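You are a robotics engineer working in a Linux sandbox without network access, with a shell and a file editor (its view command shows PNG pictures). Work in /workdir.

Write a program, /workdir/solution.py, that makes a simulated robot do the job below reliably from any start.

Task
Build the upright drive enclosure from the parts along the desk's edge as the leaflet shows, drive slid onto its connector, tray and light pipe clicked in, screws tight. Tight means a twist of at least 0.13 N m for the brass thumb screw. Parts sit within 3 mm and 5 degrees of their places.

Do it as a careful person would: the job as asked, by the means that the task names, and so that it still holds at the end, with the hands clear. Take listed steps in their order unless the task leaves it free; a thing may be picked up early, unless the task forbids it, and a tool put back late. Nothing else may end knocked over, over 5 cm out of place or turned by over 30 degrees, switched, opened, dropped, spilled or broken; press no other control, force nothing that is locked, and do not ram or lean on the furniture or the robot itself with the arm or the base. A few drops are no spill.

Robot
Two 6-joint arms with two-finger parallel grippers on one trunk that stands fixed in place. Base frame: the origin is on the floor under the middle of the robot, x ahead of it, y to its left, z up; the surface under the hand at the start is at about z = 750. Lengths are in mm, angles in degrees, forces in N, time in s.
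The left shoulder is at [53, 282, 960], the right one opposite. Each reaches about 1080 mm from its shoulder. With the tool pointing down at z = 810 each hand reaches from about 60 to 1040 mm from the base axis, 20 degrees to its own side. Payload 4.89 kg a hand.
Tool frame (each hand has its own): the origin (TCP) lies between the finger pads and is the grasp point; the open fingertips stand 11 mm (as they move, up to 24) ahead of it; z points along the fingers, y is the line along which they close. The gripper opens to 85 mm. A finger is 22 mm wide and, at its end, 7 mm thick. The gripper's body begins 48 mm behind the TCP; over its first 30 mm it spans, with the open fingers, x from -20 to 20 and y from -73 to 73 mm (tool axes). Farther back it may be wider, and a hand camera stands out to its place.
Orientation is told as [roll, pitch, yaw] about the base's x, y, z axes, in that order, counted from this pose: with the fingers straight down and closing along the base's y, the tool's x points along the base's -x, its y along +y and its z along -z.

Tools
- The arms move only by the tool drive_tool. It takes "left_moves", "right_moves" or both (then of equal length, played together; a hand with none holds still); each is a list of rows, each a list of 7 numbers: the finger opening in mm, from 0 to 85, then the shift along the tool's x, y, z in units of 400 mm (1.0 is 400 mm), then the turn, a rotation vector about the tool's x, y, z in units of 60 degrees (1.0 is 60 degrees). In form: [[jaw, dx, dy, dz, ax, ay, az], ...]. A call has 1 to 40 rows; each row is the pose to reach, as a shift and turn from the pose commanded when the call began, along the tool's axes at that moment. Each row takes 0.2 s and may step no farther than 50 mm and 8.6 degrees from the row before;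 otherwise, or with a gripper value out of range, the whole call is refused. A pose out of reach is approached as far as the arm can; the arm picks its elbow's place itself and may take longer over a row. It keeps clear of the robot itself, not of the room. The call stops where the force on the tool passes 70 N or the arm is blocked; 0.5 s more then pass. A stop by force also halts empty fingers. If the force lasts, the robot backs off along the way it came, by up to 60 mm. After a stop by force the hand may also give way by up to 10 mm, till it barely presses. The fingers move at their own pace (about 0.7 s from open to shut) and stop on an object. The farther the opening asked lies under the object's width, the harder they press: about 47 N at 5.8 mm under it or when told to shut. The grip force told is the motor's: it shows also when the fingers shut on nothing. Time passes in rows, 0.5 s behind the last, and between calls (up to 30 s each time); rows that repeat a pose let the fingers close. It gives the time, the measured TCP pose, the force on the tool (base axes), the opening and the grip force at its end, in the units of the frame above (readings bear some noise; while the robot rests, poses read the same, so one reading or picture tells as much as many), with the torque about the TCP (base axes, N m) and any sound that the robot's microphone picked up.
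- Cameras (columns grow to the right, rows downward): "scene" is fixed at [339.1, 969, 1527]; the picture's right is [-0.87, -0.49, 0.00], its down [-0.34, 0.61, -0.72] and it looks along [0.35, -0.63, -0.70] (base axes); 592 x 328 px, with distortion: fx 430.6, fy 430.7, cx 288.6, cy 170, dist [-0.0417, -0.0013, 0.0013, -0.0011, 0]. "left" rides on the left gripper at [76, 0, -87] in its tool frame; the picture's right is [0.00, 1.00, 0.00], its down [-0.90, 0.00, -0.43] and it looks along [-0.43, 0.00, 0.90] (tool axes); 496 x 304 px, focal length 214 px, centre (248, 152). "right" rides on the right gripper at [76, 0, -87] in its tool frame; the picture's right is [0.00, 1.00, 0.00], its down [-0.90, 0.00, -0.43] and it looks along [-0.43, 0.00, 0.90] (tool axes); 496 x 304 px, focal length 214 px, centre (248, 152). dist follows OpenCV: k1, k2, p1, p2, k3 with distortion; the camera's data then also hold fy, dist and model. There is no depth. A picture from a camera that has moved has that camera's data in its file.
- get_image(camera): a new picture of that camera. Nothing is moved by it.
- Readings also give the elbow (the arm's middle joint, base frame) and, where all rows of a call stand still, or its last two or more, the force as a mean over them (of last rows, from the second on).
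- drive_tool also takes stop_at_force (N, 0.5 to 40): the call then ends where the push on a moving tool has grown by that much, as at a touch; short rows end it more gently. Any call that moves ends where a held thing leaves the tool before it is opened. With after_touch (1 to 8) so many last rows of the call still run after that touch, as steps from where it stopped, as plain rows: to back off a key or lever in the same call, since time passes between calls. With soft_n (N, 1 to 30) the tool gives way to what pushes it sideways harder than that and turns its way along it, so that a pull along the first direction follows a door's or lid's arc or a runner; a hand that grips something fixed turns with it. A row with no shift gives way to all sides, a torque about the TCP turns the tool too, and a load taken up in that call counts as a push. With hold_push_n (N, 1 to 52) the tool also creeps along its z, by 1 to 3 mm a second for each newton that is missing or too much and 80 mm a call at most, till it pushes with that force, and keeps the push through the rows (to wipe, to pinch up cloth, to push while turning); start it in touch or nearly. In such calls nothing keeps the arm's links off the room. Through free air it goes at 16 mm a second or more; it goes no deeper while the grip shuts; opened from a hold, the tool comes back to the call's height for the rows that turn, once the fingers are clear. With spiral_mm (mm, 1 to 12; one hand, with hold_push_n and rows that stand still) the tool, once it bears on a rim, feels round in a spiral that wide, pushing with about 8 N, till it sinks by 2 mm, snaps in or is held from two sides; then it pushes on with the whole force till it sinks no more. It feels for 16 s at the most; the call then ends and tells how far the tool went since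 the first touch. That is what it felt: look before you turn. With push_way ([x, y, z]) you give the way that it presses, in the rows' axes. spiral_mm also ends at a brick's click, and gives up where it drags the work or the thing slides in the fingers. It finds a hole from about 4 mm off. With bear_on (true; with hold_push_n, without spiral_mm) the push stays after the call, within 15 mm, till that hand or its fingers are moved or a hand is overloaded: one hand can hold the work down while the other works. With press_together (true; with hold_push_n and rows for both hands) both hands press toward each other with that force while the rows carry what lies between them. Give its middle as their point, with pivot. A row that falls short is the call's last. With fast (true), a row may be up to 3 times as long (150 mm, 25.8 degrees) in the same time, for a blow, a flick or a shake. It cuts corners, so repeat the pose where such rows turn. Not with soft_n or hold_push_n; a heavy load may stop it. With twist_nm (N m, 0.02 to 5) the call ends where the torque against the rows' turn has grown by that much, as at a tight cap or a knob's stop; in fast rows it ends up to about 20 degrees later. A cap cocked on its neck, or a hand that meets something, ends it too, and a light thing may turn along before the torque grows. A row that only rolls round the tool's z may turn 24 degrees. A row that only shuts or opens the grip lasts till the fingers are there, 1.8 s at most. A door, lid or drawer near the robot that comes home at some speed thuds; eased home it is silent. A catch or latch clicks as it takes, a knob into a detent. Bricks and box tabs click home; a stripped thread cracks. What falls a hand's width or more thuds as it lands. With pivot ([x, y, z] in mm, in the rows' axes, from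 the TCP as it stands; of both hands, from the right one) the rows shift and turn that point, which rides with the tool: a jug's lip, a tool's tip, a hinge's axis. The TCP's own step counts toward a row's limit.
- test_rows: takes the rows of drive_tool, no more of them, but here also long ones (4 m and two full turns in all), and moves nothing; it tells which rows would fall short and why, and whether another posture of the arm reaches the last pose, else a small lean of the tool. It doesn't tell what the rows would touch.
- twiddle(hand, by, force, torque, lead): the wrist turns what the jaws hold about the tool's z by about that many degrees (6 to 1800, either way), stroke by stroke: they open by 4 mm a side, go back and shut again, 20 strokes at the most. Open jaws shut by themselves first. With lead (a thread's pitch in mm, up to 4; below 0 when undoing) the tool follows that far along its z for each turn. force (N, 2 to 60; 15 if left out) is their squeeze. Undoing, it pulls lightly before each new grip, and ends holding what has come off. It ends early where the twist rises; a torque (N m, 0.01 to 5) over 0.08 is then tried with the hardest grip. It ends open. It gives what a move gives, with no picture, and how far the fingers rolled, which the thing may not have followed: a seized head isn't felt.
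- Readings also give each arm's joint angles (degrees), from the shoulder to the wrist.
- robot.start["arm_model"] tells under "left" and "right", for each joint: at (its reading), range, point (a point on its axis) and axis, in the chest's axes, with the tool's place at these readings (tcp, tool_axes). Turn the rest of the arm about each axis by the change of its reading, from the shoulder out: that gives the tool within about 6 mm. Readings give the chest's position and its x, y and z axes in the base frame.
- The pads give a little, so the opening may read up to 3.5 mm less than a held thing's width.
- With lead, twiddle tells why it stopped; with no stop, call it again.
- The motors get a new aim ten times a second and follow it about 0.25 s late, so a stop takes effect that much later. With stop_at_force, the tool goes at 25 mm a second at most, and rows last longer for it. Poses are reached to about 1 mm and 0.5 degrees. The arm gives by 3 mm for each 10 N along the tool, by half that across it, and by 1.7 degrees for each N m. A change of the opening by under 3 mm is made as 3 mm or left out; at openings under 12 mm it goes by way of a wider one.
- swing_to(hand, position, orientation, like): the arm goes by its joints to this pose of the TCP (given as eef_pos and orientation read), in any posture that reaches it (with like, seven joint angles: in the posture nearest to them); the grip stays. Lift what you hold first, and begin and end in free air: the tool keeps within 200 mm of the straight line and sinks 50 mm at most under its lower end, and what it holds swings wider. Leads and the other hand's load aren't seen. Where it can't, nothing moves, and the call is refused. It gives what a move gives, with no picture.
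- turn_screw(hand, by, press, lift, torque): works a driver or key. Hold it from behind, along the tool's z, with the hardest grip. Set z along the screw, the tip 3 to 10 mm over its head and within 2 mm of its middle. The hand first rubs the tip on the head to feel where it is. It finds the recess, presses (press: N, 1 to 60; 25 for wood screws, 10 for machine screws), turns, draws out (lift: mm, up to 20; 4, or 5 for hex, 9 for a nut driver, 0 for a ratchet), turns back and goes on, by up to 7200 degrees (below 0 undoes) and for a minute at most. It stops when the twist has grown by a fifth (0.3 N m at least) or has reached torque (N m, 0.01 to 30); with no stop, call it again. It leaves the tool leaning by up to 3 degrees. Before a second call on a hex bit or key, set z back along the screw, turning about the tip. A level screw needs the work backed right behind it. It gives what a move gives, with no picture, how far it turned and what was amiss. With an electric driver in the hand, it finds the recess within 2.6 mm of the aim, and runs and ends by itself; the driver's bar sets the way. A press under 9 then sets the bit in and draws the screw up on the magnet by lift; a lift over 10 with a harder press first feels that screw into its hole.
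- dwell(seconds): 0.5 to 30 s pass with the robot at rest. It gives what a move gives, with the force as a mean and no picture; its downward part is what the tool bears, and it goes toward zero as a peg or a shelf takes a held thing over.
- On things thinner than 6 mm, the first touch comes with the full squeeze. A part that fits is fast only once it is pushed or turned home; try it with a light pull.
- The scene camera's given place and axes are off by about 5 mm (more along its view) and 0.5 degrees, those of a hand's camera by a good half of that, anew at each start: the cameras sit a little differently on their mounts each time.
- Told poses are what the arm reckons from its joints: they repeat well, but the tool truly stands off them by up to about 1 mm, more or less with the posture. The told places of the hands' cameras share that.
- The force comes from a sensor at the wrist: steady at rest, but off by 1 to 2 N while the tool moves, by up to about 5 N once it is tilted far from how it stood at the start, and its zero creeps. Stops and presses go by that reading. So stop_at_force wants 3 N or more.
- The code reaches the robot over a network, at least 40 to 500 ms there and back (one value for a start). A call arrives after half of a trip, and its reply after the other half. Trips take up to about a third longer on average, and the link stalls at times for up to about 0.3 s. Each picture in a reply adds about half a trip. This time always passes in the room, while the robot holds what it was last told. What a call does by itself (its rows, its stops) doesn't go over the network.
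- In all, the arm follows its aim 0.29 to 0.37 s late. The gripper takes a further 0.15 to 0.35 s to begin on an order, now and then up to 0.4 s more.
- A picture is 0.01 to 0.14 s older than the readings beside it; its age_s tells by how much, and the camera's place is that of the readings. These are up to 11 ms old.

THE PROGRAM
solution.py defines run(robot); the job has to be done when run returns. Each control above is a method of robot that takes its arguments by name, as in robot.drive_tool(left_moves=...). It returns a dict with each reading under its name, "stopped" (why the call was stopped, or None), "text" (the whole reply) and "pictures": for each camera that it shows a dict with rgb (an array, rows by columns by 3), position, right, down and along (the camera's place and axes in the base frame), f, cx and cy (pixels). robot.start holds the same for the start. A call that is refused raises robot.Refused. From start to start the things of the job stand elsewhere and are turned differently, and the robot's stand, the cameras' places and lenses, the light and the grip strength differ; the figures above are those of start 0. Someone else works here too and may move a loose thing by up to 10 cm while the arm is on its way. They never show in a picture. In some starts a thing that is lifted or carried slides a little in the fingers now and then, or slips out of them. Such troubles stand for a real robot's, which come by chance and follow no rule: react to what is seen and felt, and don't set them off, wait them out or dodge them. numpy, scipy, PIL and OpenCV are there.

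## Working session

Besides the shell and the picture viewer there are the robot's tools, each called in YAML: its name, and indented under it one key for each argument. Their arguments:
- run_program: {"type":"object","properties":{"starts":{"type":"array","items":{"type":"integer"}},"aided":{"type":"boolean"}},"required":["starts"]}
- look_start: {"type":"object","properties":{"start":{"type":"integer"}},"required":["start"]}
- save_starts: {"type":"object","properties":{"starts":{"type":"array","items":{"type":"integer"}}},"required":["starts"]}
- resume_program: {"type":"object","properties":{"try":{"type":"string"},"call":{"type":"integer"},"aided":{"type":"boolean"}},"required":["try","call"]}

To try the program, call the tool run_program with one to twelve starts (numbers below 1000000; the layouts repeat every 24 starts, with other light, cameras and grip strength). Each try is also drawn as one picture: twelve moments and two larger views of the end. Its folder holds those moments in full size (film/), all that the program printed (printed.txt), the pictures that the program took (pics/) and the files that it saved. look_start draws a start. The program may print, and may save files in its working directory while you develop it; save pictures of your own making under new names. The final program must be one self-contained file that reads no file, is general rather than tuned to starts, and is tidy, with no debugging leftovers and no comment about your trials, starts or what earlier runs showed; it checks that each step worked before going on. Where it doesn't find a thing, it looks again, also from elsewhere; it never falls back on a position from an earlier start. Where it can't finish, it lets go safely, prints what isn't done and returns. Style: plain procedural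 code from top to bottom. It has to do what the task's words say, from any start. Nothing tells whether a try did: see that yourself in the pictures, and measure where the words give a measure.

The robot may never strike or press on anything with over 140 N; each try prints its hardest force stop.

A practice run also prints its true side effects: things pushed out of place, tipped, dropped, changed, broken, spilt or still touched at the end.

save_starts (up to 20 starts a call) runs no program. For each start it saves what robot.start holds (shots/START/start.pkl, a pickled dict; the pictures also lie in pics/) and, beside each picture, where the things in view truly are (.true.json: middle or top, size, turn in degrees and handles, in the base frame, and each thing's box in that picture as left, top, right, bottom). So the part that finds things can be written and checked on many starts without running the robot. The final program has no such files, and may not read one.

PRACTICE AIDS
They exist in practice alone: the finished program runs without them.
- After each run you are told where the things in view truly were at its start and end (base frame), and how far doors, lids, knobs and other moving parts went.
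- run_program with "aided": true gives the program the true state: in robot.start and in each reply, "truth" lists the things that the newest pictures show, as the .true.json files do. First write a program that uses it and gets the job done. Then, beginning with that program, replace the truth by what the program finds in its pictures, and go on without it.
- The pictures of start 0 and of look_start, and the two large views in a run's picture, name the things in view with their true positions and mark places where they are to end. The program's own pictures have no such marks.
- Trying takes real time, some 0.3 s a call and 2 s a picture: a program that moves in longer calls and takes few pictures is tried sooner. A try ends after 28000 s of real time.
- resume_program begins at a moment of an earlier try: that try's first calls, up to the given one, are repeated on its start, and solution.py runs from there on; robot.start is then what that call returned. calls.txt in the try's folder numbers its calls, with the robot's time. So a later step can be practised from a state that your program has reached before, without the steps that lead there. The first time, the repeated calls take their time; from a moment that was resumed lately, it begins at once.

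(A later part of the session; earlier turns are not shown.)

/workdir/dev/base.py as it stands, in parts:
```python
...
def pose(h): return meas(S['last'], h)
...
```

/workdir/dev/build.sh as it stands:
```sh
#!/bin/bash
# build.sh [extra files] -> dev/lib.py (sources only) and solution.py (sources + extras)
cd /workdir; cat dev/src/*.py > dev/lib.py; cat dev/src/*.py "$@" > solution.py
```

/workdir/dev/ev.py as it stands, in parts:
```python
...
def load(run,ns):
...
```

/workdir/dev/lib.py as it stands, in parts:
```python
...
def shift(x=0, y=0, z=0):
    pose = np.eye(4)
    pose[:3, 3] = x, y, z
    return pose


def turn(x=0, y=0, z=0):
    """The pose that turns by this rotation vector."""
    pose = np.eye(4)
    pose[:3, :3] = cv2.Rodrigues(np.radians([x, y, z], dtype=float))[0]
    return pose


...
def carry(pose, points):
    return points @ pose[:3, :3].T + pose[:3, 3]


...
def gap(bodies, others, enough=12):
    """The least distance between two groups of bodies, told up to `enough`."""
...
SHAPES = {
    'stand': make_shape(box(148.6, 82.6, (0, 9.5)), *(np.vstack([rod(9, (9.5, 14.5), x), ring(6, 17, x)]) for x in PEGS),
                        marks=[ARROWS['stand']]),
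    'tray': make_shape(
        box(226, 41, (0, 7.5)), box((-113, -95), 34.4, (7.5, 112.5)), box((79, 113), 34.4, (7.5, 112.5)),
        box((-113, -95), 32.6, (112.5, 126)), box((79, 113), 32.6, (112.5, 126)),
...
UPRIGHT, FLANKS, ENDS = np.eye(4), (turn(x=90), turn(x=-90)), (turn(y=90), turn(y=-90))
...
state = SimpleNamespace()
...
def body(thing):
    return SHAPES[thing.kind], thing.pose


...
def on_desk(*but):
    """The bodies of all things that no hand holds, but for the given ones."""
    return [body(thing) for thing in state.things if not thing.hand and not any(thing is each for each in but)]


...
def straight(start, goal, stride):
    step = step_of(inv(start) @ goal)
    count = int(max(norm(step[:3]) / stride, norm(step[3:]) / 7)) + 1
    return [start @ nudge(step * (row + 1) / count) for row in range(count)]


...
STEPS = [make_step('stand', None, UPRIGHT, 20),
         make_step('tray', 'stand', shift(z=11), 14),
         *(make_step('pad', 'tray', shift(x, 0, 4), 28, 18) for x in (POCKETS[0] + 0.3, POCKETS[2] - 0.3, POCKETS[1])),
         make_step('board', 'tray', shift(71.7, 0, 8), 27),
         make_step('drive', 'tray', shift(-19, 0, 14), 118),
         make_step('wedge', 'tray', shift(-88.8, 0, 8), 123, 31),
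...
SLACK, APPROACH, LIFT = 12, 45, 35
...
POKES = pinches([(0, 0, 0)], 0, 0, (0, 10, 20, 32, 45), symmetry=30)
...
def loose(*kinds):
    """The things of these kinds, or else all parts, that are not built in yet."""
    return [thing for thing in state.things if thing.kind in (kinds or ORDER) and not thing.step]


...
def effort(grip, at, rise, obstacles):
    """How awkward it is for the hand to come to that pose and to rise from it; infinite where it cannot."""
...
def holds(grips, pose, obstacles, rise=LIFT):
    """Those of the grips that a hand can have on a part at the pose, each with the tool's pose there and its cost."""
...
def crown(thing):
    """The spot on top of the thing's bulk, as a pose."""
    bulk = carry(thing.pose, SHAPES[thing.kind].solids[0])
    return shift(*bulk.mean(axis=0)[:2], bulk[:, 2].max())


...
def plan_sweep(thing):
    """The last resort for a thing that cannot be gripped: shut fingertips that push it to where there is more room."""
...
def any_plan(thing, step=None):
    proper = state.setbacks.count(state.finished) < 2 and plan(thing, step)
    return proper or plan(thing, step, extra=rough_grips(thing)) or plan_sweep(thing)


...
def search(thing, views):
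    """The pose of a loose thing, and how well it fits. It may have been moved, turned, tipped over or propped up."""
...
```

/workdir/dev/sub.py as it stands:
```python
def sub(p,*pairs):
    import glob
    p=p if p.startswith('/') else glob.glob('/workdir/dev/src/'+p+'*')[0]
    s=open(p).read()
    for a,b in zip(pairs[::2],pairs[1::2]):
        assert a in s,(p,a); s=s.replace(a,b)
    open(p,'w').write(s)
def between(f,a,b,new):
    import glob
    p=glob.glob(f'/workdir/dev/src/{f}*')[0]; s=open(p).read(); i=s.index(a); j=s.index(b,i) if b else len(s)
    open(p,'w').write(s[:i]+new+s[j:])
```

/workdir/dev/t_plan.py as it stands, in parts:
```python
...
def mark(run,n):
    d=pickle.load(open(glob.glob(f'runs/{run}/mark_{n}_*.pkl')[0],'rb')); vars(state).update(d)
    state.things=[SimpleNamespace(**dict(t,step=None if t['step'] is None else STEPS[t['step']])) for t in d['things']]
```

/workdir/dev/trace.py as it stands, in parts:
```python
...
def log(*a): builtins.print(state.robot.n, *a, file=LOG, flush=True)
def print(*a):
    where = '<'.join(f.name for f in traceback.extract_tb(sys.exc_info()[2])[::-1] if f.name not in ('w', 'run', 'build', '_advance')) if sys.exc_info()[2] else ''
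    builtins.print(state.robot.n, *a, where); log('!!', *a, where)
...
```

```bash
cd /workdir; cat > dev/t_conn.py <<'E'
import re,glob,sys,numpy as np
for f in sorted(g for r in sys.argv[1:] for g in glob.glob(f'/workdir/runs/{r}*/log.txt')):
    L=open(f).read().split('\n'); R=[]
    for i,l in enumerate(L):
        if 'connect>press' in l:
            if not R: prev=eval(re.findall(r'\[[^\]]*\]',L[i-1])[1])
            p,o,F=[np.array(eval(x)) for x in re.findall(r'\[[^\]]*\]',l)[:3]]; R.append((int(re.search(r'hold=(\d+)',l)[1]),p,o,F,'snap' in l))
        elif R:
            a=np.radians(R[0][2][2]); sg=np.sign((R[-3][1]-R[0][1])[:2]@(np.cos(a),np.sin(a)))
            print(f.split('/')[-2][1:3],f.split('/')[-2][9:],'push',R[-3][0],R[-3][4] or 'late'*(R[-2][4] or R[-1][4]),'H %.0f V %.0f'%(np.hypot(*R[-3][3][:2]),R[-3][3][2]-R[0][3][2]),'pitch',*('%.1f'%(sg*(r[2][1]-prev[1])) for r in R[1:-2:2]),'| %.1f'%(sg*(R[-1][2][1]-prev[1])),'dz %.1f'%(R[-1][1][2]-R[0][1][2])); R=[]
E
dev/py dev/t_conn.py 039 040 044
```

```text
39 1 push 33 True H 31 V 9 pitch 0.2 0.2 0.2 | -0.8 dz -0.3
39 15 push 33 True H 29 V 7 pitch 0.3 0.3 0.3 | -0.7 dz -0.5
39 19 push 22 True H 20 V 4 pitch 0.2 0.2 | -0.1 dz -0.1
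39 2 push 39 True H 38 V 4 pitch 0.4 0.3 0.3 0.2 | -1.2 dz -0.2
39 20 push 27 True H 26 V 7 pitch 0.3 0.2 0.0 | -0.6 dz -0.3
39 21 push 33 True H 30 V 8 pitch 0.2 0.2 0.2 | -0.5 dz -0.3
39 24 push 45 True H 43 V 13 pitch 0.2 0.3 0.3 0.4 | -1.3 dz -0.2
39 27 push 33 True H 31 V 8 pitch 0.2 0.2 0.4 | -0.8 dz -0.2
39 32 push 22 True H 22 V 4 pitch 0.3 0.4 | -0.3 dz -0.5
39 6 push 27 True H 26 V 6 pitch 0.1 0.2 0.1 | -0.3 dz 0.2
40 26 push 33 True H 31 V 8 pitch 0.3 0.3 0.3 | -0.6 dz -0.2
40 28 push 27 True H 26 V 7 pitch 0.3 0.3 0.2 | -0.3 dz -0.2
40 29 push 45 True H 43 V 10 pitch 0.1 0.2 0.3 0.3 | -1.1 dz -0.3
40 31 push 27 True H 25 V 5 pitch 0.3 0.2 0.1 | -0.5 dz -0.1
40 33 push 45 True H 42 V 13 pitch 0.3 0.3 0.3 0.3 | -1.4 dz -0.5
40 34 push 22 True H 21 V 4 pitch 0.3 0.3 | -0.2 dz 0.1
40 35 push 45 True H 41 V 13 pitch 0.4 0.1 0.1 0.3 | -1.0 dz -0.3
40 37 push 33 True H 31 V 8 pitch 0.2 0.3 0.3 | -0.7 dz -0.3
40 38 push 45 True H 44 V 13 pitch 0.2 0.3 0.3 0.3 | -1.4 dz -0.1
40 47 push 45 True H 39 V 5 pitch 0.4 0.5 0.3 0.5 | -2.1 dz -1.1
40 48 push 33 True H 32 V 10 pitch 0.2 0.1 0.2 | -0.7 dz -0.4
44 51 push 39 True H 37 V 4 pitch 0.2 0.3 0.2 0.1 | -1.7 dz -0.9
44 56 push 39 True H 37 V 12 pitch 0.2 0.3 0.3 0.2 | -0.9 dz -0.4
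44 57 push 52  H 46 V 14 pitch 0.3 0.2 0.2 0.3 0.3 | -1.9 dz -3.2
44 57 push 45 True H 44 V 10 pitch 0.1 0.2 0.4 0.5 | -1.4 dz 0.0
44 65 push 39 True H 37 V 10 pitch 0.2 0.3 0.3 0.4 | -0.9 dz -0.3
44 68 push 45 True H 43 V 10 pitch 0.2 0.2 0.3 0.5 | -1.2 dz -0.4
```

```bash
cd /workdir; cat > /tmp/b.py <<'E'
from ev import *
import t_plan
run='044_start49'
t_plan.mark(run,394); t=min(loose('pad'),key=lambda t:norm(t.pose[:2,3]-(878,-170))); t.pose=pickle.load(open('/tmp/p49.pkl','rb')); state.spare=6
obstacles, middle = on_desk(t), crown(t)[:2, 3]
outline = carry(t.pose, SHAPES[t.kind].points)[:, :2] - middle
print(gap([body(t)], obstacles, 2))
for heading in 260,280,300:
    way, aside = turn(z=heading)[:2, :2].T; path = straight(UPRIGHT, shift(*105 * way), 10)
    rear = middle + way * ((outline[abs(outline @ aside) < 14] @ way).min() - 15)
    for hold in holds(POKES,shift(*rear,763),on_desk()): print(heading,hold.side,hold.at[:3,2],[round(min(99,effort(hold, each @ hold.at, LIFT, obstacles))) for each in path])
try: print(plan_sweep(t)[1].spot[:3,3])
except Setback as e: print(e)
try: print(any_plan(t,STEPS[state.finished])[1].spot[:3,3])
except Setback as e: import traceback; traceback.print_exc()
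E
dev/py /tmp/b.py
```

```text
0.8462411783479453
260 right [ 0.  0. -1.] [99, 99, 99, 99, 99, 99, 99, 99, 99, 99, 99]
260 right [-0.  0. -1.] [99, 99, 99, 99, 99, 99, 99, 99, 99, 99, 99]
260 left [ 0.26 -0.46 -0.85] [6, 99, 99, 99, 99, 99, 99, 99, 99, 99, 99]
260 right [ 0.26 -0.46 -0.85] [5, 99, 99, 99, 99, 99, 99, 99, 99, 99, 99]
280 right [-0.17  0.   -0.98] [99, 99, 99, 99, 99, 99, 99, 99, 99, 5, 4]
280 left [ 0.26 -0.46 -0.85] [8, 99, 99, 99, 99, 99, 99, 99, 99, 99, 99]
280 right [ 0.26 -0.46 -0.85] [7, 99, 99, 99, 99, 99, 99, 99, 99, 99, 99]
300 right [-0.   -0.34 -0.94] [6, 99, 99, 99, 99, 99, 99, 99, 99, 8, 5]
300 left [-0.   -0.53 -0.85] [99, 99, 99, 99, 99, 99, 99, 99, 99, 99, 99]
300 right [-0.   -0.53 -0.85] [8, 8, 99, 99, 99, 99, 99, 99, 99, 99, 99]
the pad offers no holdTraceback (most recent call last):
  File "/tmp/b.py", line 14, in <module>
    try: print(any_plan(t,STEPS[state.finished])[1].spot[:3,3])
               ~~~~~~~~^^^^^^^^^^^^^^^^^^^^^^^^^
  File "/workdir/dev/lib.py", line 1185, in any_plan
    return proper or plan(thing, step, extra=rough_grips(thing)) or plan_sweep(thing)
                                                                    ~~~~~~~~~~^^^^^^^
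  File "/workdir/dev/lib.py", line 1180, in plan_sweep
    raise miss(thing, 'offers no hold')
lib.Setback: the pad offers no hold
```

```bash
cd /workdir; cat > /tmp/e.py <<'E'
import sys; sys.path.insert(0,'/workdir/dev')
from sub import sub, between
sub('60','(35, 70, 105, 140)','(18, 35, 70, 105, 140)','sorted(options, key=cost_of)[:40]','sorted(options, key=cost_of)','crown(thing)[2, 3] - 2.5, 3)[:6]','crown(thing)[2, 3] - 2.5, 3)[:5]')
E
dev/py /tmp/e.py; time dev/py /tmp/b.py 2>&1 | tail -2; dev/lg 044_start70 400 470 'MOVE|!!|FORCED|track|fit_in>travel' | cut -c1-170
```

```text
[ 886.95 -185.6   756.25]
[ 886.95 -185.6   756.25]
405 track tray 0.64 moved [ 1. 2.2 0.3 -0. -0. -0.2] (808.4 -3.2 760.8 yaw 100.2 up [ 0. -0.]) TRUE-mid [ 0.6 -0.8 -0.8] yaw 100 tilt 0
405 MOVE drive : drive (705.1 90.0 754.0 yaw -90.0 up [ 0. -0.]) right z [ 0. 0. -1.] at [-0. 0. 95.] 
409 track tray 0.64 moved [-0.1 0. -0.2 0.1 0. -0.1] (808.4 -3.3 760.6 yaw 100.1 up [0. 0.1]) TRUE-mid [ 0.5 -0.7 -0.6] yaw 100 tilt 0
413 track drive 0.56 moved [-0.3 -0.3 -0. 0. 0.1 -0. ] (704.8 90.3 754.0 yaw -90.1 up [-0.1 0. ]) TRUE-mid [ 0.3 -0.2 0.2] yaw 0 tilt 90
419 FORCED DROP drive
420 . fit_in>travel>g r 15 [742.7 56.2 1015.9] [0.1 -0.2 33.4] F [1.2 0.1 0.6] w 35.6 heard: thud
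421 . fit_in>travel>g r 3 [742.7 56.3 1016.7] [0.0 0.0 33.4] F [1.6 1.3 -0.1] w 0.0
421 !! Setback: something has slipped from the right hand. drive<travel<fit_in<advance<advance<<genexpr>
463 track drive 0.41 moved [ 0. 0. 0. 0. -0. 0.] (743.1 56.6 750.1 yaw -146.6 up [0.1 0. ]) TRUE-mid [ 8.8 113.3 -4.9] yaw -136 tilt 82
real	1m17.093s
user	1m17.039s
sys	0m0.040s
```

```bash
cd /workdir; (timeout 560 dev/py dev/t_sim.py 2 13 2>&1 | tail -5 | cut -c1-250 > /tmp/s0) & (timeout 560 dev/py dev/t_find.py 0 1 2 3 4 5 6 7 8 9 10 11 2>&1 | tail -14 | cut -c1-200 > /tmp/s1); wait; cat /tmp/s0 /tmp/s1
```

```text
   The enclosure is built.
2 calls 383 pics 129 93s (724,56,-90) rail:r25->(788,-404,150) tray:r49->(820,-504,180) sleeve:l38->(904,0,-90) pipe:r34->(859,-106,-120 lying)
   The enclosure is built.
13 calls 364 pics 125 113s (690,-26,-90) pad:r25->(872,-320,0) rail:r25->(748,-456,0) pipe:r34->(840,-6,-90 lying)
0 31 669,-680|slee 0.34|leat 0.19|tray 0.29|boad 0.32|rail 0.52|wede 0.37|parr 0.46|stad 0.39|drie 0.29|drir 0.00|rair 0.52|scrw 0.52|scrw 0.08 !!4mm 152deg|padd 0.58|padd 0.54|padd 0.52|pipe 0.24
1 31 669,-680|slee 0.30|leat 0.19|tray 0.24|boad 0.22|rail 0.28 !!3mm 1deg|wede 0.32|parr 0.28|stad 0.27|drie 0.26|drir 0.00|rair 0.10|scrw 0.41|scrw 0.34|padd 0.45|padd 0.42|padd 0.37|pipe 0.31
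2 31 669,-680|slee 0.40|leat 0.19 !!3mm 0deg|tray 0.30|boad 0.31|rail 0.56|wede 0.31|parr 0.43|stad 0.42|drie 0.29|drir 0.00|rair 0.49|scrw 0.52|scrw 0.50|padd 0.57|padd 0.56|padd 0.52|pipe 0.36
3 35 672,-680|slee 0.35|leat 0.23|tray 0.27|boad 0.29|rail 0.50 !!4mm 179deg|wede 0.29|parr 0.46|stad 0.37|drie 0.25|drir 0.00|rair 0.51|scrw 0.48|scrw 0.43|padd 0.51|padd 0.48|padd 0.44|pipe 0.40
4 35 576,-680|slee 0.44|leat 0.19|tray 0.23|boad 0.31|rail 0.40|wede 0.31|parr 0.42|stad 0.38|drie 0.29|drir 0.00|rair 0.13|scrw 0.39|scrw 0.33|padd 0.54|padd 0.51|padd 0.50|pipe 0.29
5 33 618,-680|slee 0.36|leat 0.20|tray 0.30|boad 0.28|rail 0.45|wede 0.32|parr 0.42|stad 0.43|drie 0.35|drir 0.00|rair 0.17|scrw 0.51|scrw 0.34|padd 0.59|padd 0.59|padd 0.57|pipe 0.23
6 28 669,-680|slee 0.29|leat 0.21 !!4mm 0deg|tray 0.20|boad 0.27|rail 0.48|wede 0.34|parr 0.46|stad 0.30|drie 0.29|drir 0.00|rair 0.54|scrw 0.45|scrw 0.45|padd 0.62|padd 0.52|padd 0.45|pipe 0.28
7 31 624,-680|slee 0.36|leat 0.20|tray 0.33|boad 0.36|rail 0.58|wede 0.35|parr 0.45|stad 0.48|drie 0.29|drir 0.00|rair 0.43|scrw 0.52|scrw 0.47|padd 0.62|padd 0.59|padd 0.54|pipe 0.34
8 31 669,-680|slee 0.35|leat 0.22|tray 0.30|boad 0.31|rail 0.39|wede 0.33|parr 0.45|stad 0.41|drie 0.30|drir 0.00|rair 0.16|scrw 0.47|scrw 0.43|padd 0.55|padd 0.49|padd 0.47|pipe 0.33
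9 36 573,-680|slee 0.38|leat 0.17|tray 0.16|boad 0.34|rail 0.44|wede 0.39|parr 0.44|stad 0.36|drie 0.28|drir 0.00|rair 0.11|scrw 0.47|scrw 0.34|padd 0.58|padd 0.56|padd 0.52|pipe 0.27
10 35 624,-680|slee 0.30|leat 0.18|tray 0.30|boad 0.29|rail 0.37|wede 0.32|parr 0.40|stad 0.38|drie 0.31|drir 0.00|rair 0.41|scrw 0.41|scrw 0.33|padd 0.55|padd 0.50|padd 0.50|pipe 0.19
11 33 669,-680|slee 0.27|leat 0.20|tray 0.25|boad 0.31|rail 0.47|wede 0.21|parr 0.40|stad 0.36|drie 0.30|drir 0.00|rair 0.36|scrw 0.45|scrw 0.44|padd 0.53|padd 0.49|padd 0.43|pipe 0.35
```

```bash
cd /workdir; rm -f dev/stop; cp -r dev/src dev/src045; dev/build.sh dev/trace.py; tail -3 solution.py | cut -c1-100
```

```text
                except (Setback, robot.Refused) as trouble: print(f'Setback: {trouble}.'); state.set
    except SystemExit: pass
    log('END cpu', round(time.process_time() - t0))
```

run_program:
  starts: [72,73,74,75,76,77,78,79,80,81,82,83]
  aided: true

```text
start 72: the program ran to its end; ended at 3513 s after 1008 calls; force stops 0; side effects: none; picture: runs/045_start72/film.png
truly, at the start (base frame, mm): enclosure stand middle [886.0, -18.0, 758.0], turned -81.0 degrees; damper pad middle [820.0, 158.0, 755.0], turned -102.0 degrees; damper pad middle [732.0, -89.0, 755.0], turned 161.0 degrees; bridge board middle [762.0, -326.0, 802.0], turned 0.0 degrees; locking wedge middle [762.0, -280.0, 806.0], turned -90.0 degrees; drive rail middle [753.0, 44.0, 757.0], turned -108.0 degrees; upright sleeve middle [884.0, 200.0, 810.0], turned -89.0 degrees; upright tray middle [890.0, -300.0, 769.0], turned -92.0 degrees; archive drive middle [734.0, 217.0, 805.0], turned -9.0 degrees; brass thumb screw middle [844.0, -152.0, 761.0], turned 127.0 degrees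; brass thumb screw middle [720.0, -171.0, 760.0], turned 81.0 degrees; light pipe middle [704.0, -266.0, 756.0], turned 146.0 degrees; archive drive holder middle [734.0, 217.0, 761.0], turned -99.0 degrees; enclosure parts holder middle [762.0, -235.0, 760.0], turned -90.0 degrees; rail holder middle [802.0, -10.0, 755.0], turned -90.0 degrees
truly, at the end (base frame, mm): enclosure stand middle [731.0, -10.0, 758.0], turned -87.0 degrees; upright sleeve middle [731.0, -11.0, 829.0], turned -87.0 degrees; upright tray middle [731.0, -10.0, 823.0], turned -87.0 degrees; brass thumb screw middle [725.0, 94.0, 889.0], turned 123.0 degrees; brass thumb screw middle [737.0, -114.0, 889.0], turned -174.0 degrees
truly, parts that move: screw box lid turns from 0 (shut) to 150 (open) degrees: -0 at the start, -0 to -0 on the way, -0 at the end
393 Setback: the board does not go in. sink<fit_in<advance<advance<<genexpr>
721 Setback: something has slipped from the right hand. drive<travel<put_down<advance<advance<<genexpr>
875 Setback: something has slipped from the right hand. drive<travel<fit_in<advance<advance<<genexpr>
920 Setback: the pipe offers no hold. plan_sweep<any_plan<next_move<advance<advance<<genexpr>
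959 Setback: the pipe offers no hold. plan_sweep<any_plan<next_move<advance<advance<<genexpr>
1007 Setback: the pipe is not where it was. track<track<inspect<pick_up<advance<advance<<genexpr>
1008 Not fitted: pipe.

start 73: the program ran to its end; ended at 2049 s after 653 calls; force stops 0; side effects: none; picture: runs/045_start73/film.png
truly, at the start (base frame, mm): enclosure stand middle [911.0, -6.0, 758.0], turned -18.0 degrees; damper pad middle [944.0, 153.0, 755.0], turned 97.0 degrees; damper pad middle [902.0, -177.0, 755.0], turned 46.0 degrees; damper pad middle [706.0, 49.0, 755.0], turned 38.0 degrees; bridge board middle [756.0, -322.0, 802.0], turned 0.0 degrees; locking wedge middle [755.0, -276.0, 806.0], turned -90.0 degrees; drive rail middle [760.0, 7.0, 763.0], turned -90.0 degrees; upright sleeve middle [881.0, 201.0, 810.0], turned -92.0 degrees; upright tray middle [898.0, -373.0, 769.0], turned -109.0 degrees; archive drive middle [788.0, 188.0, 805.0], turned 7.0 degrees; brass thumb screw middle [696.0, -127.0, 761.0], turned 37.0 degrees; brass thumb screw middle [711.0, -72.0, 761.0], turned 80.0 degrees; light pipe middle [774.0, -374.0, 756.0], turned -95.0 degrees; enclosure parts holder middle [755.0, -231.0, 760.0], turned -90.0 degrees; archive drive holder middle [788.0, 188.0, 761.0], turned -83.0 degrees; rail holder middle [761.0, 7.0, 755.0], turned -90.0 degrees
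truly, at the end (base frame, mm): enclosure stand middle [836.0, -91.0, 758.0], turned -91.0 degrees; upright sleeve middle [836.0, -91.0, 829.0], turned -91.0 degrees; upright tray middle [836.0, -91.0, 823.0], turned -91.0 degrees; brass thumb screw middle [834.0, -195.0, 889.0], turned 29.0 degrees; brass thumb screw middle [838.0, 13.0, 889.0], turned 69.0 degrees; light pipe middle [835.0, -159.0, 887.0], turned -180.0 degrees
truly, parts that move: screw box lid turns from 0 (shut) to 150 (open) degrees: -0 at the start, -0 to -0 on the way, -0 at the end
653 The enclosure is built.

start 74: the program ran to its end; ended at 2293 s after 697 calls; force stops 0; side effects: none; picture: runs/045_start74/film.png
truly, at the start (base frame, mm): enclosure stand middle [922.0, 59.0, 758.0], turned -92.0 degrees; damper pad middle [814.0, 399.0, 755.0], turned 52.0 degrees; bridge board middle [724.0, -268.0, 802.0], turned -10.0 degrees; locking wedge middle [732.0, -223.0, 806.0], turned -100.0 degrees; drive rail middle [735.0, 67.0, 757.0], turned 89.0 degrees; upright sleeve middle [879.0, 303.0, 810.0], turned -88.0 degrees; upright tray middle [904.0, -244.0, 769.0], turned -111.0 degrees; archive drive middle [724.0, 305.0, 805.0], turned 5.0 degrees; brass thumb screw middle [816.0, -22.0, 761.0], turned 137.0 degrees; brass thumb screw middle [848.0, -230.0, 761.0], turned -53.0 degrees; light pipe middle [811.0, -69.0, 756.0], turned 31.0 degrees; enclosure parts holder middle [740.0, -179.0, 760.0], turned -100.0 degrees; archive drive holder middle [725.0, 305.0, 761.0], turned -85.0 degrees; rail holder middle [802.0, 90.0, 755.0], turned -90.0 degrees
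truly, at the end (base frame, mm): enclosure stand middle [731.0, 45.0, 758.0], turned -95.0 degrees; upright sleeve middle [731.0, 44.0, 829.0], turned -95.0 degrees; upright tray middle [731.0, 45.0, 823.0], turned -95.0 degrees; brass thumb screw middle [741.0, 148.0, 889.0], turned -92.0 degrees; brass thumb screw middle [721.0, -59.0, 889.0], turned -38.0 degrees; light pipe middle [725.0, -24.0, 887.0], turned 161.0 degrees
truly, parts that move: screw box lid turns from 0 (shut) to 150 (open) degrees: -0 at the start, -0 to -0 on the way, -0 at the end; black enclosure power switch turns from -12 (shut) to 12 (open) degrees: -12 at the start, -12 to -12 on the way, -12 at the end
697 The enclosure is built.

start 75: the program ran to its end; ended at 1682 s after 529 calls; force stops 0; side effects: none; picture: runs/045_start75/film.png
truly, at the start (base frame, mm): enclosure stand middle [911.0, 119.0, 758.0], turned 6.0 degrees; damper pad middle [940.0, 210.0, 755.0], turned 56.0 degrees; damper pad middle [940.0, 3.0, 755.0], turned 158.0 degrees; damper pad middle [888.0, -44.0, 755.0], turned 150.0 degrees; bridge board middle [754.0, -235.0, 802.0], turned -1.0 degrees; locking wedge middle [755.0, -190.0, 806.0], turned -92.0 degrees; drive rail middle [728.0, 143.0, 756.0], turned 87.0 degrees; upright sleeve middle [884.0, 331.0, 810.0], turned -90.0 degrees; upright tray middle [906.0, -262.0, 769.0], turned -97.0 degrees; archive drive middle [780.0, 318.0, 805.0], turned -4.0 degrees; brass thumb screw middle [777.0, 0.0, 761.0], turned -92.0 degrees; brass thumb screw middle [716.0, 8.0, 761.0], turned -155.0 degrees; light pipe middle [929.0, -103.0, 756.0], turned -85.0 degrees; archive drive holder middle [780.0, 318.0, 761.0],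 turned -94.0 degrees; enclosure parts holder middle [757.0, -145.0, 760.0], turned -92.0 degrees; rail holder middle [764.0, 123.0, 755.0], turned -106.0 degrees
truly, at the end (base frame, mm): enclosure stand middle [830.0, 59.0, 758.0], turned -100.0 degrees; damper pad middle [831.0, 68.0, 769.0], turned 80.0 degrees; damper pad middle [841.0, 119.0, 769.0], turned -100.0 degrees; bridge board middle [809.0, 11.0, 831.0], turned -8.0 degrees; locking wedge middle [755.0, -190.0, 806.0], turned -92.0 degrees; drive rail middle [728.0, 143.0, 756.0], turned 87.0 degrees; upright sleeve middle [877.0, 396.0, 810.0], turned 120.0 degrees; upright tray middle [830.0, 59.0, 823.0], turned -100.0 degrees; archive drive middle [780.0, 318.0, 805.0], turned -4.0 degrees; brass thumb screw middle [723.0, -7.0, 760.0], turned 165.0 degrees; brass thumb screw middle [716.0, 9.0, 762.0], turned -156.0 degrees; light pipe middle [929.0, -103.0, 756.0], turned -85.0 degrees
truly, parts that move: screw box lid turns from 0 (shut) to 150 (open) degrees: -0 at the start, -0 to -0 on the way, -0 at the end
382 Setback: the board is not in its seat. misfit<misfit<finish<advance<advance<<genexpr>
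446 Setback: the board is not where it was. track<track<inspect<pick_up<advance<advance<<genexpr>
488 Setback: the board offers no hold. plan_sweep<any_plan<next_move<advance<advance<<genexpr>
527 Setback: the board offers no hold. plan_sweep<any_plan<next_move<advance<advance<<genexpr>
529 Not fitted: board, drive, wedge, rail, sleeve, screw, screw, pipe.

start 76: the program ran to its end; ended at 2515 s after 750 calls; force stops 0; side effects: none; picture: runs/045_start76/film.png
truly, at the start (base frame, mm): enclosure stand middle [845.0, 48.0, 760.0], turned -14.0 degrees; damper pad middle [640.0, 108.0, 755.0], turned 113.0 degrees; damper pad middle [594.0, -61.0, 755.0], turned 51.0 degrees; damper pad middle [826.0, 153.0, 755.0], turned 120.0 degrees; bridge board middle [662.0, -276.0, 802.0], turned 0.0 degrees; locking wedge middle [662.0, -230.0, 806.0], turned -90.0 degrees; drive rail middle [708.0, 69.0, 763.0], turned -75.0 degrees; upright sleeve middle [848.0, 268.0, 812.0], turned 19.0 degrees; upright tray middle [818.0, -210.0, 769.0], turned 27.0 degrees; archive drive middle [648.0, 287.0, 805.0], turned 12.0 degrees; brass thumb screw middle [608.0, -192.0, 761.0], turned -140.0 degrees; brass thumb screw middle [703.0, -368.0, 761.0], turned 151.0 degrees; light pipe middle [739.0, -51.0, 756.0], turned -44.0 degrees; enclosure parts holder middle [662.0, -185.0, 760.0], turned -90.0 degrees; archive drive holder middle [648.0, 287.0, 761.0], turned -78.0 degrees; rail holder middle [709.0, 69.0, 755.0], turned -75.0 degrees
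truly, at the end (base frame, mm): enclosure stand middle [803.0, -8.0, 758.0], turned 94.0 degrees; upright sleeve middle [804.0, -9.0, 829.0], turned 94.0 degrees; upright tray middle [803.0, -8.0, 823.0], turned 94.0 degrees; brass thumb screw middle [796.0, 96.0, 889.0], turned -177.0 degrees; brass thumb screw middle [811.0, -112.0, 889.0], turned 144.0 degrees; light pipe middle [799.0, 59.0, 887.0], turned -176.0 degrees; enclosure leaflet middle [749.0, 619.0, 883.0], turned -85.0 degrees; archive drive holder middle [648.0, 287.0, 761.0], turned -78.0 degrees
truly, parts that move: screw box lid turns from 0 (shut) to 150 (open) degrees: -0 at the start, -0 to -0 on the way, -0 at the end; black enclosure power switch turns from -12 (shut) to 12 (open) degrees: -12 at the start, -12 to -12 on the way, -12 at the end
750 The enclosure is built.

start 77: the program ran to its end; ended at 2185 s after 698 calls; force stops 0; side effects: none; picture: runs/045_start77/film.png
truly, at the start (base frame, mm): enclosure stand middle [858.0, -96.0, 758.0], turned -92.0 degrees; damper pad middle [766.0, -205.0, 755.0], turned -143.0 degrees; damper pad middle [690.0, -139.0, 755.0], turned -62.0 degrees; damper pad middle [774.0, 52.0, 755.0], turned -131.0 degrees; bridge board middle [704.0, -421.0, 802.0], turned 5.0 degrees; locking wedge middle [700.0, -376.0, 806.0], turned -85.0 degrees; drive rail middle [754.0, -65.0, 763.0], turned -95.0 degrees; upright sleeve middle [841.0, 126.0, 810.0], turned -82.0 degrees; upright tray middle [838.0, -450.0, 769.0], turned 95.0 degrees; archive drive middle [682.0, 59.0, 805.0], turned -5.0 degrees; brass thumb screw middle [696.0, -524.0, 761.0], turned 6.0 degrees; brass thumb screw middle [796.0, -262.0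, 761.0], turned 150.0 degrees; light pipe middle [734.0, -525.0, 756.0], turned 23.0 degrees; enclosure parts holder middle [696.0, -331.0, 760.0], turned -85.0 degrees; archive drive holder middle [682.0, 59.0, 761.0], turned -95.0 degrees; rail holder middle [755.0, -65.0, 755.0], turned -95.0 degrees
truly, at the end (base frame, mm): enclosure stand middle [829.0, -122.0, 758.0], turned -74.0 degrees; upright sleeve middle [828.0, -121.0, 829.0], turned -74.0 degrees; upright tray middle [829.0, -122.0, 823.0], turned -74.0 degrees; brass thumb screw middle [800.0, -22.0, 889.0], turned 14.0 degrees; brass thumb screw middle [857.0, -222.0, 889.0], turned 144.0 degrees; enclosure leaflet middle [772.0, 496.0, 883.0], turned -80.0 degrees; enclosure parts holder middle [696.0, -331.0, 760.0], turned -85.0 degrees
truly, parts that move: screw box lid turns from 0 (shut) to 150 (open) degrees: -0 at the start, -0 to -0 on the way, -0 at the end; black enclosure power switch turns from -12 (shut) to 12 (open) degrees: -12 at the start, -12 to -12 on the way, -12 at the end
698 The enclosure is built.

start 78: the program ran to its end; ended at 2628 s after 769 calls; force stops 0; side effects: none; picture: runs/045_start78/film.png
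truly, at the start (base frame, mm): enclosure stand middle [903.0, -45.0, 758.0], turned -77.0 degrees; damper pad middle [937.0, -334.0, 755.0], turned 149.0 degrees; damper pad middle [847.0, -346.0, 755.0], turned -145.0 degrees; bridge board middle [751.0, -361.0, 802.0], turned 0.0 degrees; locking wedge middle [751.0, -316.0, 806.0], turned -90.0 degrees; drive rail middle [887.0, -209.0, 757.0], turned -38.0 degrees; upright sleeve middle [875.0, 168.0, 810.0], turned -90.0 degrees; upright tray middle [849.0, -511.0, 769.0], turned -169.0 degrees; archive drive middle [777.0, 163.0, 805.0], turned -10.0 degrees; brass thumb screw middle [735.0, -21.0, 761.0], turned -5.0 degrees; brass thumb screw middle [806.0, -275.0, 761.0], turned 132.0 degrees; light pipe middle [728.0, -105.0, 756.0], turned -29.0 degrees; enclosure parts holder middle [751.0, -271.0, 760.0], turned -90.0 degrees; archive drive holder middle [777.0, 163.0, 761.0], turned -100.0 degrees; rail holder middle [802.0, -60.0, 755.0], turned -90.0 degrees
truly, at the end (base frame, mm): enclosure stand middle [724.0, -30.0, 758.0], turned -81.0 degrees; upright sleeve middle [724.0, -30.0, 829.0], turned -81.0 degrees; upright tray middle [724.0, -30.0, 823.0], turned -81.0 degrees; brass thumb screw middle [741.0, -133.0, 889.0], turned -47.0 degrees; brass thumb screw middle [708.0, 72.0, 889.0], turned 161.0 degrees; light pipe middle [734.0, -97.0, 887.0], turned 174.0 degrees
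truly, parts that move: screw box lid turns from 0 (shut) to 150 (open) degrees: -0 at the start, -0 to -0 on the way, -0 at the end
769 The enclosure is built.

start 79: the program ran to its end; ended at 2170 s after 655 calls; force stops 0; side effects: none; picture: runs/045_start79/film.png
truly, at the start (base frame, mm): enclosure stand middle [848.0, 61.0, 758.0], turned 88.0 degrees; damper pad middle [735.0, -85.0, 755.0], turned -108.0 degrees; damper pad middle [799.0, -145.0, 755.0], turned 155.0 degrees; bridge board middle [678.0, -214.0, 802.0], turned 4.0 degrees; locking wedge middle [675.0, -169.0, 806.0], turned -86.0 degrees; drive rail middle [774.0, 53.0, 757.0], turned -88.0 degrees; upright sleeve middle [832.0, 267.0, 810.0], turned -85.0 degrees; upright tray middle [894.0, -206.0, 813.0], turned -93.0 degrees; archive drive middle [726.0, 274.0, 805.0], turned 10.0 degrees; brass thumb screw middle [764.0, -282.0, 761.0], turned -72.0 degrees; brass thumb screw middle [685.0, 126.0, 761.0], turned -19.0 degrees; light pipe middle [806.0, -83.0, 756.0], turned 177.0 degrees; archive drive holder middle [726.0, 274.0, 761.0], turned -80.0 degrees; enclosure leaflet middle [789.0, 635.0, 883.0], turned -80.0 degrees; enclosure parts holder middle [671.0, -124.0, 760.0], turned -86.0 degrees; hard drive middle [985.0, 525.0, 763.0], turned -86.0 degrees
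truly, at the end (base frame, mm): enclosure stand middle [853.0, 30.0, 758.0], turned 91.0 degrees; upright sleeve middle [854.0, 30.0, 829.0], turned 90.0 degrees; upright tray middle [853.0, 30.0, 823.0], turned 90.0 degrees; brass thumb screw middle [854.0, -74.0, 889.0], turned -87.0 degrees; brass thumb screw middle [853.0, 134.0, 889.0], turned -57.0 degrees; light pipe middle [853.0, 98.0, 887.0], turned 155.0 degrees; enclosure leaflet middle [789.0, 635.0, 883.0], turned -80.0 degrees
truly, parts that move: screw box lid turns from 0 (shut) to 150 (open) degrees: -0 at the start, -0 to -0 on the way, -0 at the end; black enclosure power switch turns from -12 (shut) to 12 (open) degrees: -12 at the start, -12 to -12 on the way, -12 at the end
655 The enclosure is built.

start 80: the program ran to its end; ended at 2533 s after 777 calls; force stops 0; side effects: none; picture: runs/045_start80/film.png
truly, at the start (base frame, mm): enclosure stand middle [905.0, 180.0, 758.0], turned 124.0 degrees; damper pad middle [736.0, 75.0, 755.0], turned 145.0 degrees; damper pad middle [946.0, 28.0, 755.0], turned -3.0 degrees; damper pad middle [710.0, -327.0, 755.0], turned -103.0 degrees; bridge board middle [730.0, -190.0, 802.0], turned -3.0 degrees; locking wedge middle [732.0, -145.0, 806.0], turned -93.0 degrees; drive rail middle [799.0, 89.0, 763.0], turned -91.0 degrees; upright sleeve middle [947.0, 364.0, 812.0], turned -36.0 degrees; upright tray middle [856.0, -239.0, 769.0], turned -94.0 degrees; archive drive middle [739.0, 292.0, 805.0], turned -13.0 degrees; brass thumb screw middle [700.0, 169.0, 761.0], turned -38.0 degrees; brass thumb screw middle [749.0, 127.0, 761.0], turned -134.0 degrees; light pipe middle [801.0, -87.0, 756.0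], turned 70.0 degrees; enclosure parts holder middle [734.0, -100.0, 760.0], turned -93.0 degrees; archive drive holder middle [739.0, 292.0, 761.0], turned -103.0 degrees; square usb plug middle [1046.0, -331.0, 756.0], turned 160.0 degrees
truly, at the end (base frame, mm): enclosure stand middle [871.0, -11.0, 758.0], turned -94.0 degrees; upright sleeve middle [872.0, -11.0, 829.0], turned -94.0 degrees; upright tray middle [871.0, -11.0, 823.0], turned -94.0 degrees; brass thumb screw middle [878.0, 92.0, 889.0], turned -53.0 degrees; brass thumb screw middle [864.0, -115.0, 889.0], turned -179.0 degrees; light pipe middle [867.0, -78.0, 887.0], turned -109.0 degrees
truly, parts that move: screw box lid turns from 0 (shut) to 150 (open) degrees: -0 at the start, -0 to -0 on the way, -0 at the end
579 Setback: something has slipped from the right hand. drive<move<pick_up<advance<advance<<genexpr>
678 Setback: something has slipped from the right hand. drive<travel<fit_in<advance<advance<<genexpr>
777 The enclosure is built.

start 81: the program ran to its end; ended at 2979 s after 859 calls; force stops 0; side effects: none; picture: runs/045_start81/film.png
truly, at the start (base frame, mm): enclosure stand middle [828.0, 35.0, 758.0], turned 11.0 degrees; damper pad middle [591.0, 221.0, 755.0], turned 172.0 degrees; damper pad middle [618.0, 42.0, 755.0], turned 90.0 degrees; damper pad middle [617.0, 95.0, 755.0], turned 52.0 degrees; bridge board middle [662.0, -276.0, 802.0], turned 0.0 degrees; locking wedge middle [662.0, -230.0, 806.0], turned -90.0 degrees; drive rail middle [677.0, 39.0, 763.0], turned -81.0 degrees; upright sleeve middle [837.0, 238.0, 812.0], turned 34.0 degrees; upright tray middle [784.0, -151.0, 769.0], turned 102.0 degrees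; archive drive middle [670.0, 233.0, 805.0], turned -11.0 degrees; brass thumb screw middle [604.0, -116.0, 761.0], turned -22.0 degrees; brass thumb screw middle [709.0, -356.0, 761.0], turned -62.0 degrees; light pipe middle [705.0, -182.0, 756.0], turned 109.0 degrees; enclosure parts holder middle [662.0, -185.0, 760.0], turned -90.0 degrees; archive drive holder middle [670.0, 233.0, 761.0], turned -101.0 degrees; enclosure leaflet middle [752.0, 615.0, 883.0], turned -86.0 degrees
truly, at the end (base frame, mm): enclosure stand middle [785.0, 75.0, 758.0], turned 57.0 degrees; bridge board middle [822.0, 132.0, 816.0], turned 147.0 degrees; upright sleeve middle [785.0, 75.0, 829.0], turned 57.0 degrees; upright tray middle [785.0, 75.0, 823.0], turned 57.0 degrees; brass thumb screw middle [728.0, -12.0, 889.0], turned -31.0 degrees; brass thumb screw middle [842.0, 162.0, 889.0], turned -90.0 degrees; enclosure leaflet middle [752.0, 615.0, 883.0], turned -86.0 degrees
truly, parts that move: screw box lid turns from 0 (shut) to 150 (open) degrees: -0 at the start, -0 to -0 on the way, -0 at the end; black enclosure power switch turns from -12 (shut) to 12 (open) degrees: -12 at the start, -12 to -12 on the way, -12 at the end
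313 Setback: something has slipped from the right hand. drive<travel<fit_in<advance<advance<<genexpr>
431 Setback: something has slipped from the left hand. drive<move<pick_up<advance<advance<<genexpr>
664 Setback: something has slipped from the right hand. drive<travel<fit_in<advance<advance<<genexpr>
859 The enclosure is built.

start 82: the program ran to its end; ended at 5920 s after 1693 calls; force stops 0; side effects: none; picture: runs/045_start82/film.png
truly, at the start (base frame, mm): enclosure stand middle [872.0, -4.0, 759.0], turned 39.0 degrees; damper pad middle [861.0, -123.0, 755.0], turned 128.0 degrees; damper pad middle [679.0, 15.0, 755.0], turned 128.0 degrees; damper pad middle [845.0, 137.0, 755.0], turned -15.0 degrees; bridge board middle [746.0, -347.0, 802.0], turned -1.0 degrees; locking wedge middle [747.0, -301.0, 806.0], turned -91.0 degrees; drive rail middle [671.0, -211.0, 757.0], turned 99.0 degrees; upright sleeve middle [892.0, 226.0, 812.0], turned 15.0 degrees; upright tray middle [869.0, -278.0, 769.0], turned 92.0 degrees; archive drive middle [685.0, 150.0, 805.0], turned -10.0 degrees; brass thumb screw middle [745.0, 35.0, 761.0], turned 144.0 degrees; brass thumb screw middle [874.0, -127.0, 771.0], turned 20.0 degrees; light pipe middle [660.0, -341.0, 756.0], turned 14.0 degrees; enclosure parts holder middle [748.0, -256.0, 760.0], turned -91.0 degrees; archive drive holder middle [685.0, 150.0, 761.0], turned -100.0 degrees; rail holder middle [752.0, -60.0, 755.0], turned -90.0 degrees
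truly, at the end (base frame, mm): enclosure stand middle [889.0, 13.0, 758.0], turned -86.0 degrees; upright sleeve middle [888.0, 12.0, 829.0], turned -86.0 degrees; upright tray middle [889.0, 13.0, 823.0], turned -86.0 degrees; brass thumb screw middle [881.0, 117.0, 889.0], turned -165.0 degrees; brass thumb screw middle [782.0, -519.0, 760.0], turned -60.0 degrees; light pipe middle [660.0, -341.0, 756.0], turned 14.0 degrees; enclosure leaflet middle [807.0, 515.0, 883.0], turned -87.0 degrees
truly, parts that move: screw box lid turns from 0 (shut) to 150 (open) degrees: -0 at the start, -0 to -0 on the way, -0 at the end; black enclosure power switch turns from -12 (shut) to 12 (open) degrees: -12 at the start, -12 to -12 on the way, -12 at the end
376 Setback: something has slipped from the left hand. drive<move<pick_up<advance<advance<<genexpr>
427 Setback: the pad offers no hold. plan_sweep<any_plan<next_move<advance<advance<<genexpr>
968 Setback: the screw is not where it was. track<track<inspect<sweep<advance<advance<<genexpr>
1059 Setback: the screw is not where it was. track<track<inspect<sweep<advance<advance<<genexpr>
1381 Setback: the screw gets no nearer to its seat. 
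1692 Setback: the screw gets no nearer to its seat. 
1693 Not fitted: screw, pipe.

start 83: the program ran to its end; ended at 2532 s after 798 calls; force stops 1, the hardest at 73 N; side effects: none; picture: runs/045_start83/film.png
truly, at the start (base frame, mm): enclosure stand middle [933.0, 109.0, 760.0], turned -47.0 degrees; damper pad middle [857.0, -163.0, 755.0], turned 111.0 degrees; damper pad middle [941.0, 251.0, 755.0], turned -135.0 degrees; damper pad middle [811.0, -23.0, 755.0], turned 98.0 degrees; bridge board middle [740.0, -259.0, 802.0], turned -8.0 degrees; locking wedge middle [746.0, -213.0, 806.0], turned -98.0 degrees; drive rail middle [802.0, 68.0, 763.0], turned -72.0 degrees; upright sleeve middle [875.0, 319.0, 810.0], turned -90.0 degrees; upright tray middle [934.0, -124.0, 813.0], turned -103.0 degrees; archive drive middle [733.0, 326.0, 805.0], turned 4.0 degrees; brass thumb screw middle [760.0, -26.0, 761.0], turned 39.0 degrees; brass thumb screw middle [747.0, 103.0, 761.0], turned 171.0 degrees; light pipe middle [796.0, 258.0, 756.0], turned -111.0 degrees; enclosure parts holder middle [752.0, -169.0, 760.0], turned -98.0 degrees; archive drive holder middle [733.0, 326.0, 761.0], turned -86.0 degrees
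truly, at the end (base frame, mm): enclosure stand middle [719.0, 98.0, 758.0], turned -89.0 degrees; upright sleeve middle [719.0, 99.0, 829.0], turned -89.0 degrees; upright tray middle [719.0, 98.0, 823.0], turned -89.0 degrees; brass thumb screw middle [718.0, 202.0, 889.0], turned -29.0 degrees; brass thumb screw middle [721.0, -6.0, 889.0], turned -173.0 degrees; light pipe middle [720.0, 31.0, 887.0], turned 152.0 degrees; archive drive holder middle [734.0, 332.0, 761.0], turned -85.0 degrees
truly, parts that move: black enclosure power switch turns from -12 (shut) to 12 (open) degrees: -12 at the start, -12 to -12 on the way, -12 at the end
128 Setback: the tray does not go in. sink<fit_in<advance<advance<<genexpr>
798 The enclosure is built.
```

```bash
cd /workdir; W=165 dev/lg 045_start75 345 382 | grep -v 'inspect>travel' | sed 's/fit_in>//; s/>g / /' | tail -32
```

```text
349 track board 0.65 moved [-0.3 -0.1 0.7 -0.2 0.4 0.1] (754.6 -235.3 754.9 yaw -91.6 up [-2.7 -0.1]) TRUE-mid [-0.8 -1.2 -1.1] yaw -1 tilt 87
350 . pick_up>grasp>travel r 39 [755.4 -236.0 903.6] [0.3 -2.9 88.2] F [0.3 -0.2 -0.9] w 41.5
351 confirm board True [-0. 0. 0. 0. -0.1 0. ] 0.74 [-0. -0. 0.2 0.1 -0.1 0.4] 0.78 [-0. 0. 0.3 0.1 -0. 0.2] 0.70
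352 . pick_up>grasp>settle r 3 [754.6 -235.6 889.4] [0.3 -2.9 88.1] F [0.0 -0.4 -0.3] w 41.5
353 . pick_up>grasp>feel r 8 [755.3 -235.0 859.1] [0.3 -2.9 88.6] F [-0.1 -0.5 -0.5] w 41.5
354 . pick_up>grasp>settle r 1 [754.3 -234.2 859.2] [0.3 -2.9 88.6] F [0.3 -0.5 -0.9] w 41.5
355 . pick_up>grasp>settle r 1 [754.3 -234.3 859.2] [0.3 -2.9 88.6] F [0.2 -0.6 -0.9] w 41.5
356 . pick_up>grasp>settle r 1 [755.4 -234.0 859.0] [0.3 -2.9 88.6] F [-0.1 -0.3 -1.1] w 41.5
357 . pick_up>grasp>settle r 1 [755.1 -235.0 858.8] [0.3 -2.9 88.6] F [0.2 -0.1 -1.1] w 41.5
358 . pick_up>grasp>settle r 1 [754.8 -233.7 859.3] [0.3 -2.9 88.6] F [0.4 -0.3 -0.5] w 41.5
359 . pick_up>grasp>settle r 1 [754.4 -234.6 859.3] [0.3 -2.9 88.6] F [0.4 0.1 -0.6] w 41.5
360 . pick_up>grasp>set_jaws r 4 [754.4 -234.6 859.4] [0.1 -2.8 88.6] F [-0.5 0.4 -0.7] w 30.1
361 . <genexpr>>pick_up r 8 [754.3 -234.4 894.0] [0.1 -2.8 88.6] F [0.4 0.0 -1.5] w 30.1
362 . <genexpr>>travel r 40 [815.6 -7.2 1003.6] [0.2 -0.1 81.2] F [0.4 -0.4 -0.7] w 30.1
363 . <genexpr>>travel r 10 [824.5 29.7 905.8] [-0.3 0.0 80.0] F [0.0 0.0 -0.7] w 30.1
364 inhand board [-0. -0. 0.2 0.1 -0.1 0.4] 0.78 [-0. 0. 0.3 0.1 -0. 0.2] 0.70 moved [ 0. 0. 0. 0. -0. -0.] TRUE-mid [ -2.5 -14.8 2.2] yaw -10 tilt 111
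364 confirm tray True [ 0.1 0.4 0.3 0. -0.1 0.4] 0.30 [ 0.1 1.1 0.2 -0. 0. 0.9] 0.27 [-0. -0. 0. -0. 0. -0.] 0.52
365 . line_up>settle r 2 [822.6 26.6 901.2] [-0.5 -1.1 80.0] F [2.2 5.9 0.7] w 30.1
366 . line_up>settle r 1 [822.8 23.7 900.0] [0.1 0.0 79.6] F [2.2 5.6 -0.5] w 30.1
367 . line_up>settle r 1 [823.0 23.7 899.9] [0.1 0.2 79.9] F [0.6 5.4 -0.7] w 30.1
368 . line_up>settle r 1 [822.7 23.9 899.8] [-0.1 0.4 79.9] F [1.5 4.5 -0.7] w 30.1
369 . line_up>settle r 1 [822.8 24.4 899.5] [-0.1 0.7 79.9] F [1.1 2.9 -0.3] w 30.1
370 . line_up>settle r 1 [822.7 23.7 898.9] [-0.1 0.4 79.9] F [0.5 2.1 0.2] w 30.1
371 . line_up>settle r 1 [822.6 24.0 899.5] [-0.1 0.5 79.9] F [0.7 1.1 -0.7] w 30.1
372 . line_up>settle r 1 [822.7 24.2 899.4] [-0.1 0.6 79.9] F [0.7 0.5 -0.2] w 30.1
373 . line_up>settle r 1 [822.6 25.3 900.4] [-0.1 0.7 79.9] F [0.6 -0.5 -0.9] w 30.1
374 . sink>feel r 14 [823.1 24.9 882.4] [-0.4 1.2 79.9] F [1.1 -1.6 0.4] w 30.1 stop 11: force
375 . let_go>set_jaws r 4 [822.4 25.2 882.4] [-0.1 0.5 79.9] F [0.6 0.1 -0.4] w 42.8
376 . <genexpr>>let_go r 6 [823.1 26.3 926.7] [-0.1 0.5 79.9] F [0.3 -0.2 -1.1] w 42.8
382 track tray 0.43 moved [ 0.2 0.5 -0.9 0. -0. 0.1] (834.9 88.7 759.8 yaw -100.1 up [0. 0.1]) TRUE-mid [ -4.8 -29.8 0.2] yaw -100 tilt 0
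382 misfit board None ['.24' '.32'] [-4.5 0.3 -1. -0.2 -1.1 0. ] 0.37 TRUE-mid [ -3.7 -17.4 4.1] yaw -10 tilt 112
382 !! Setback: the board is not in its seat. misfit<misfit<finish<advance<advance<<genexpr>
```

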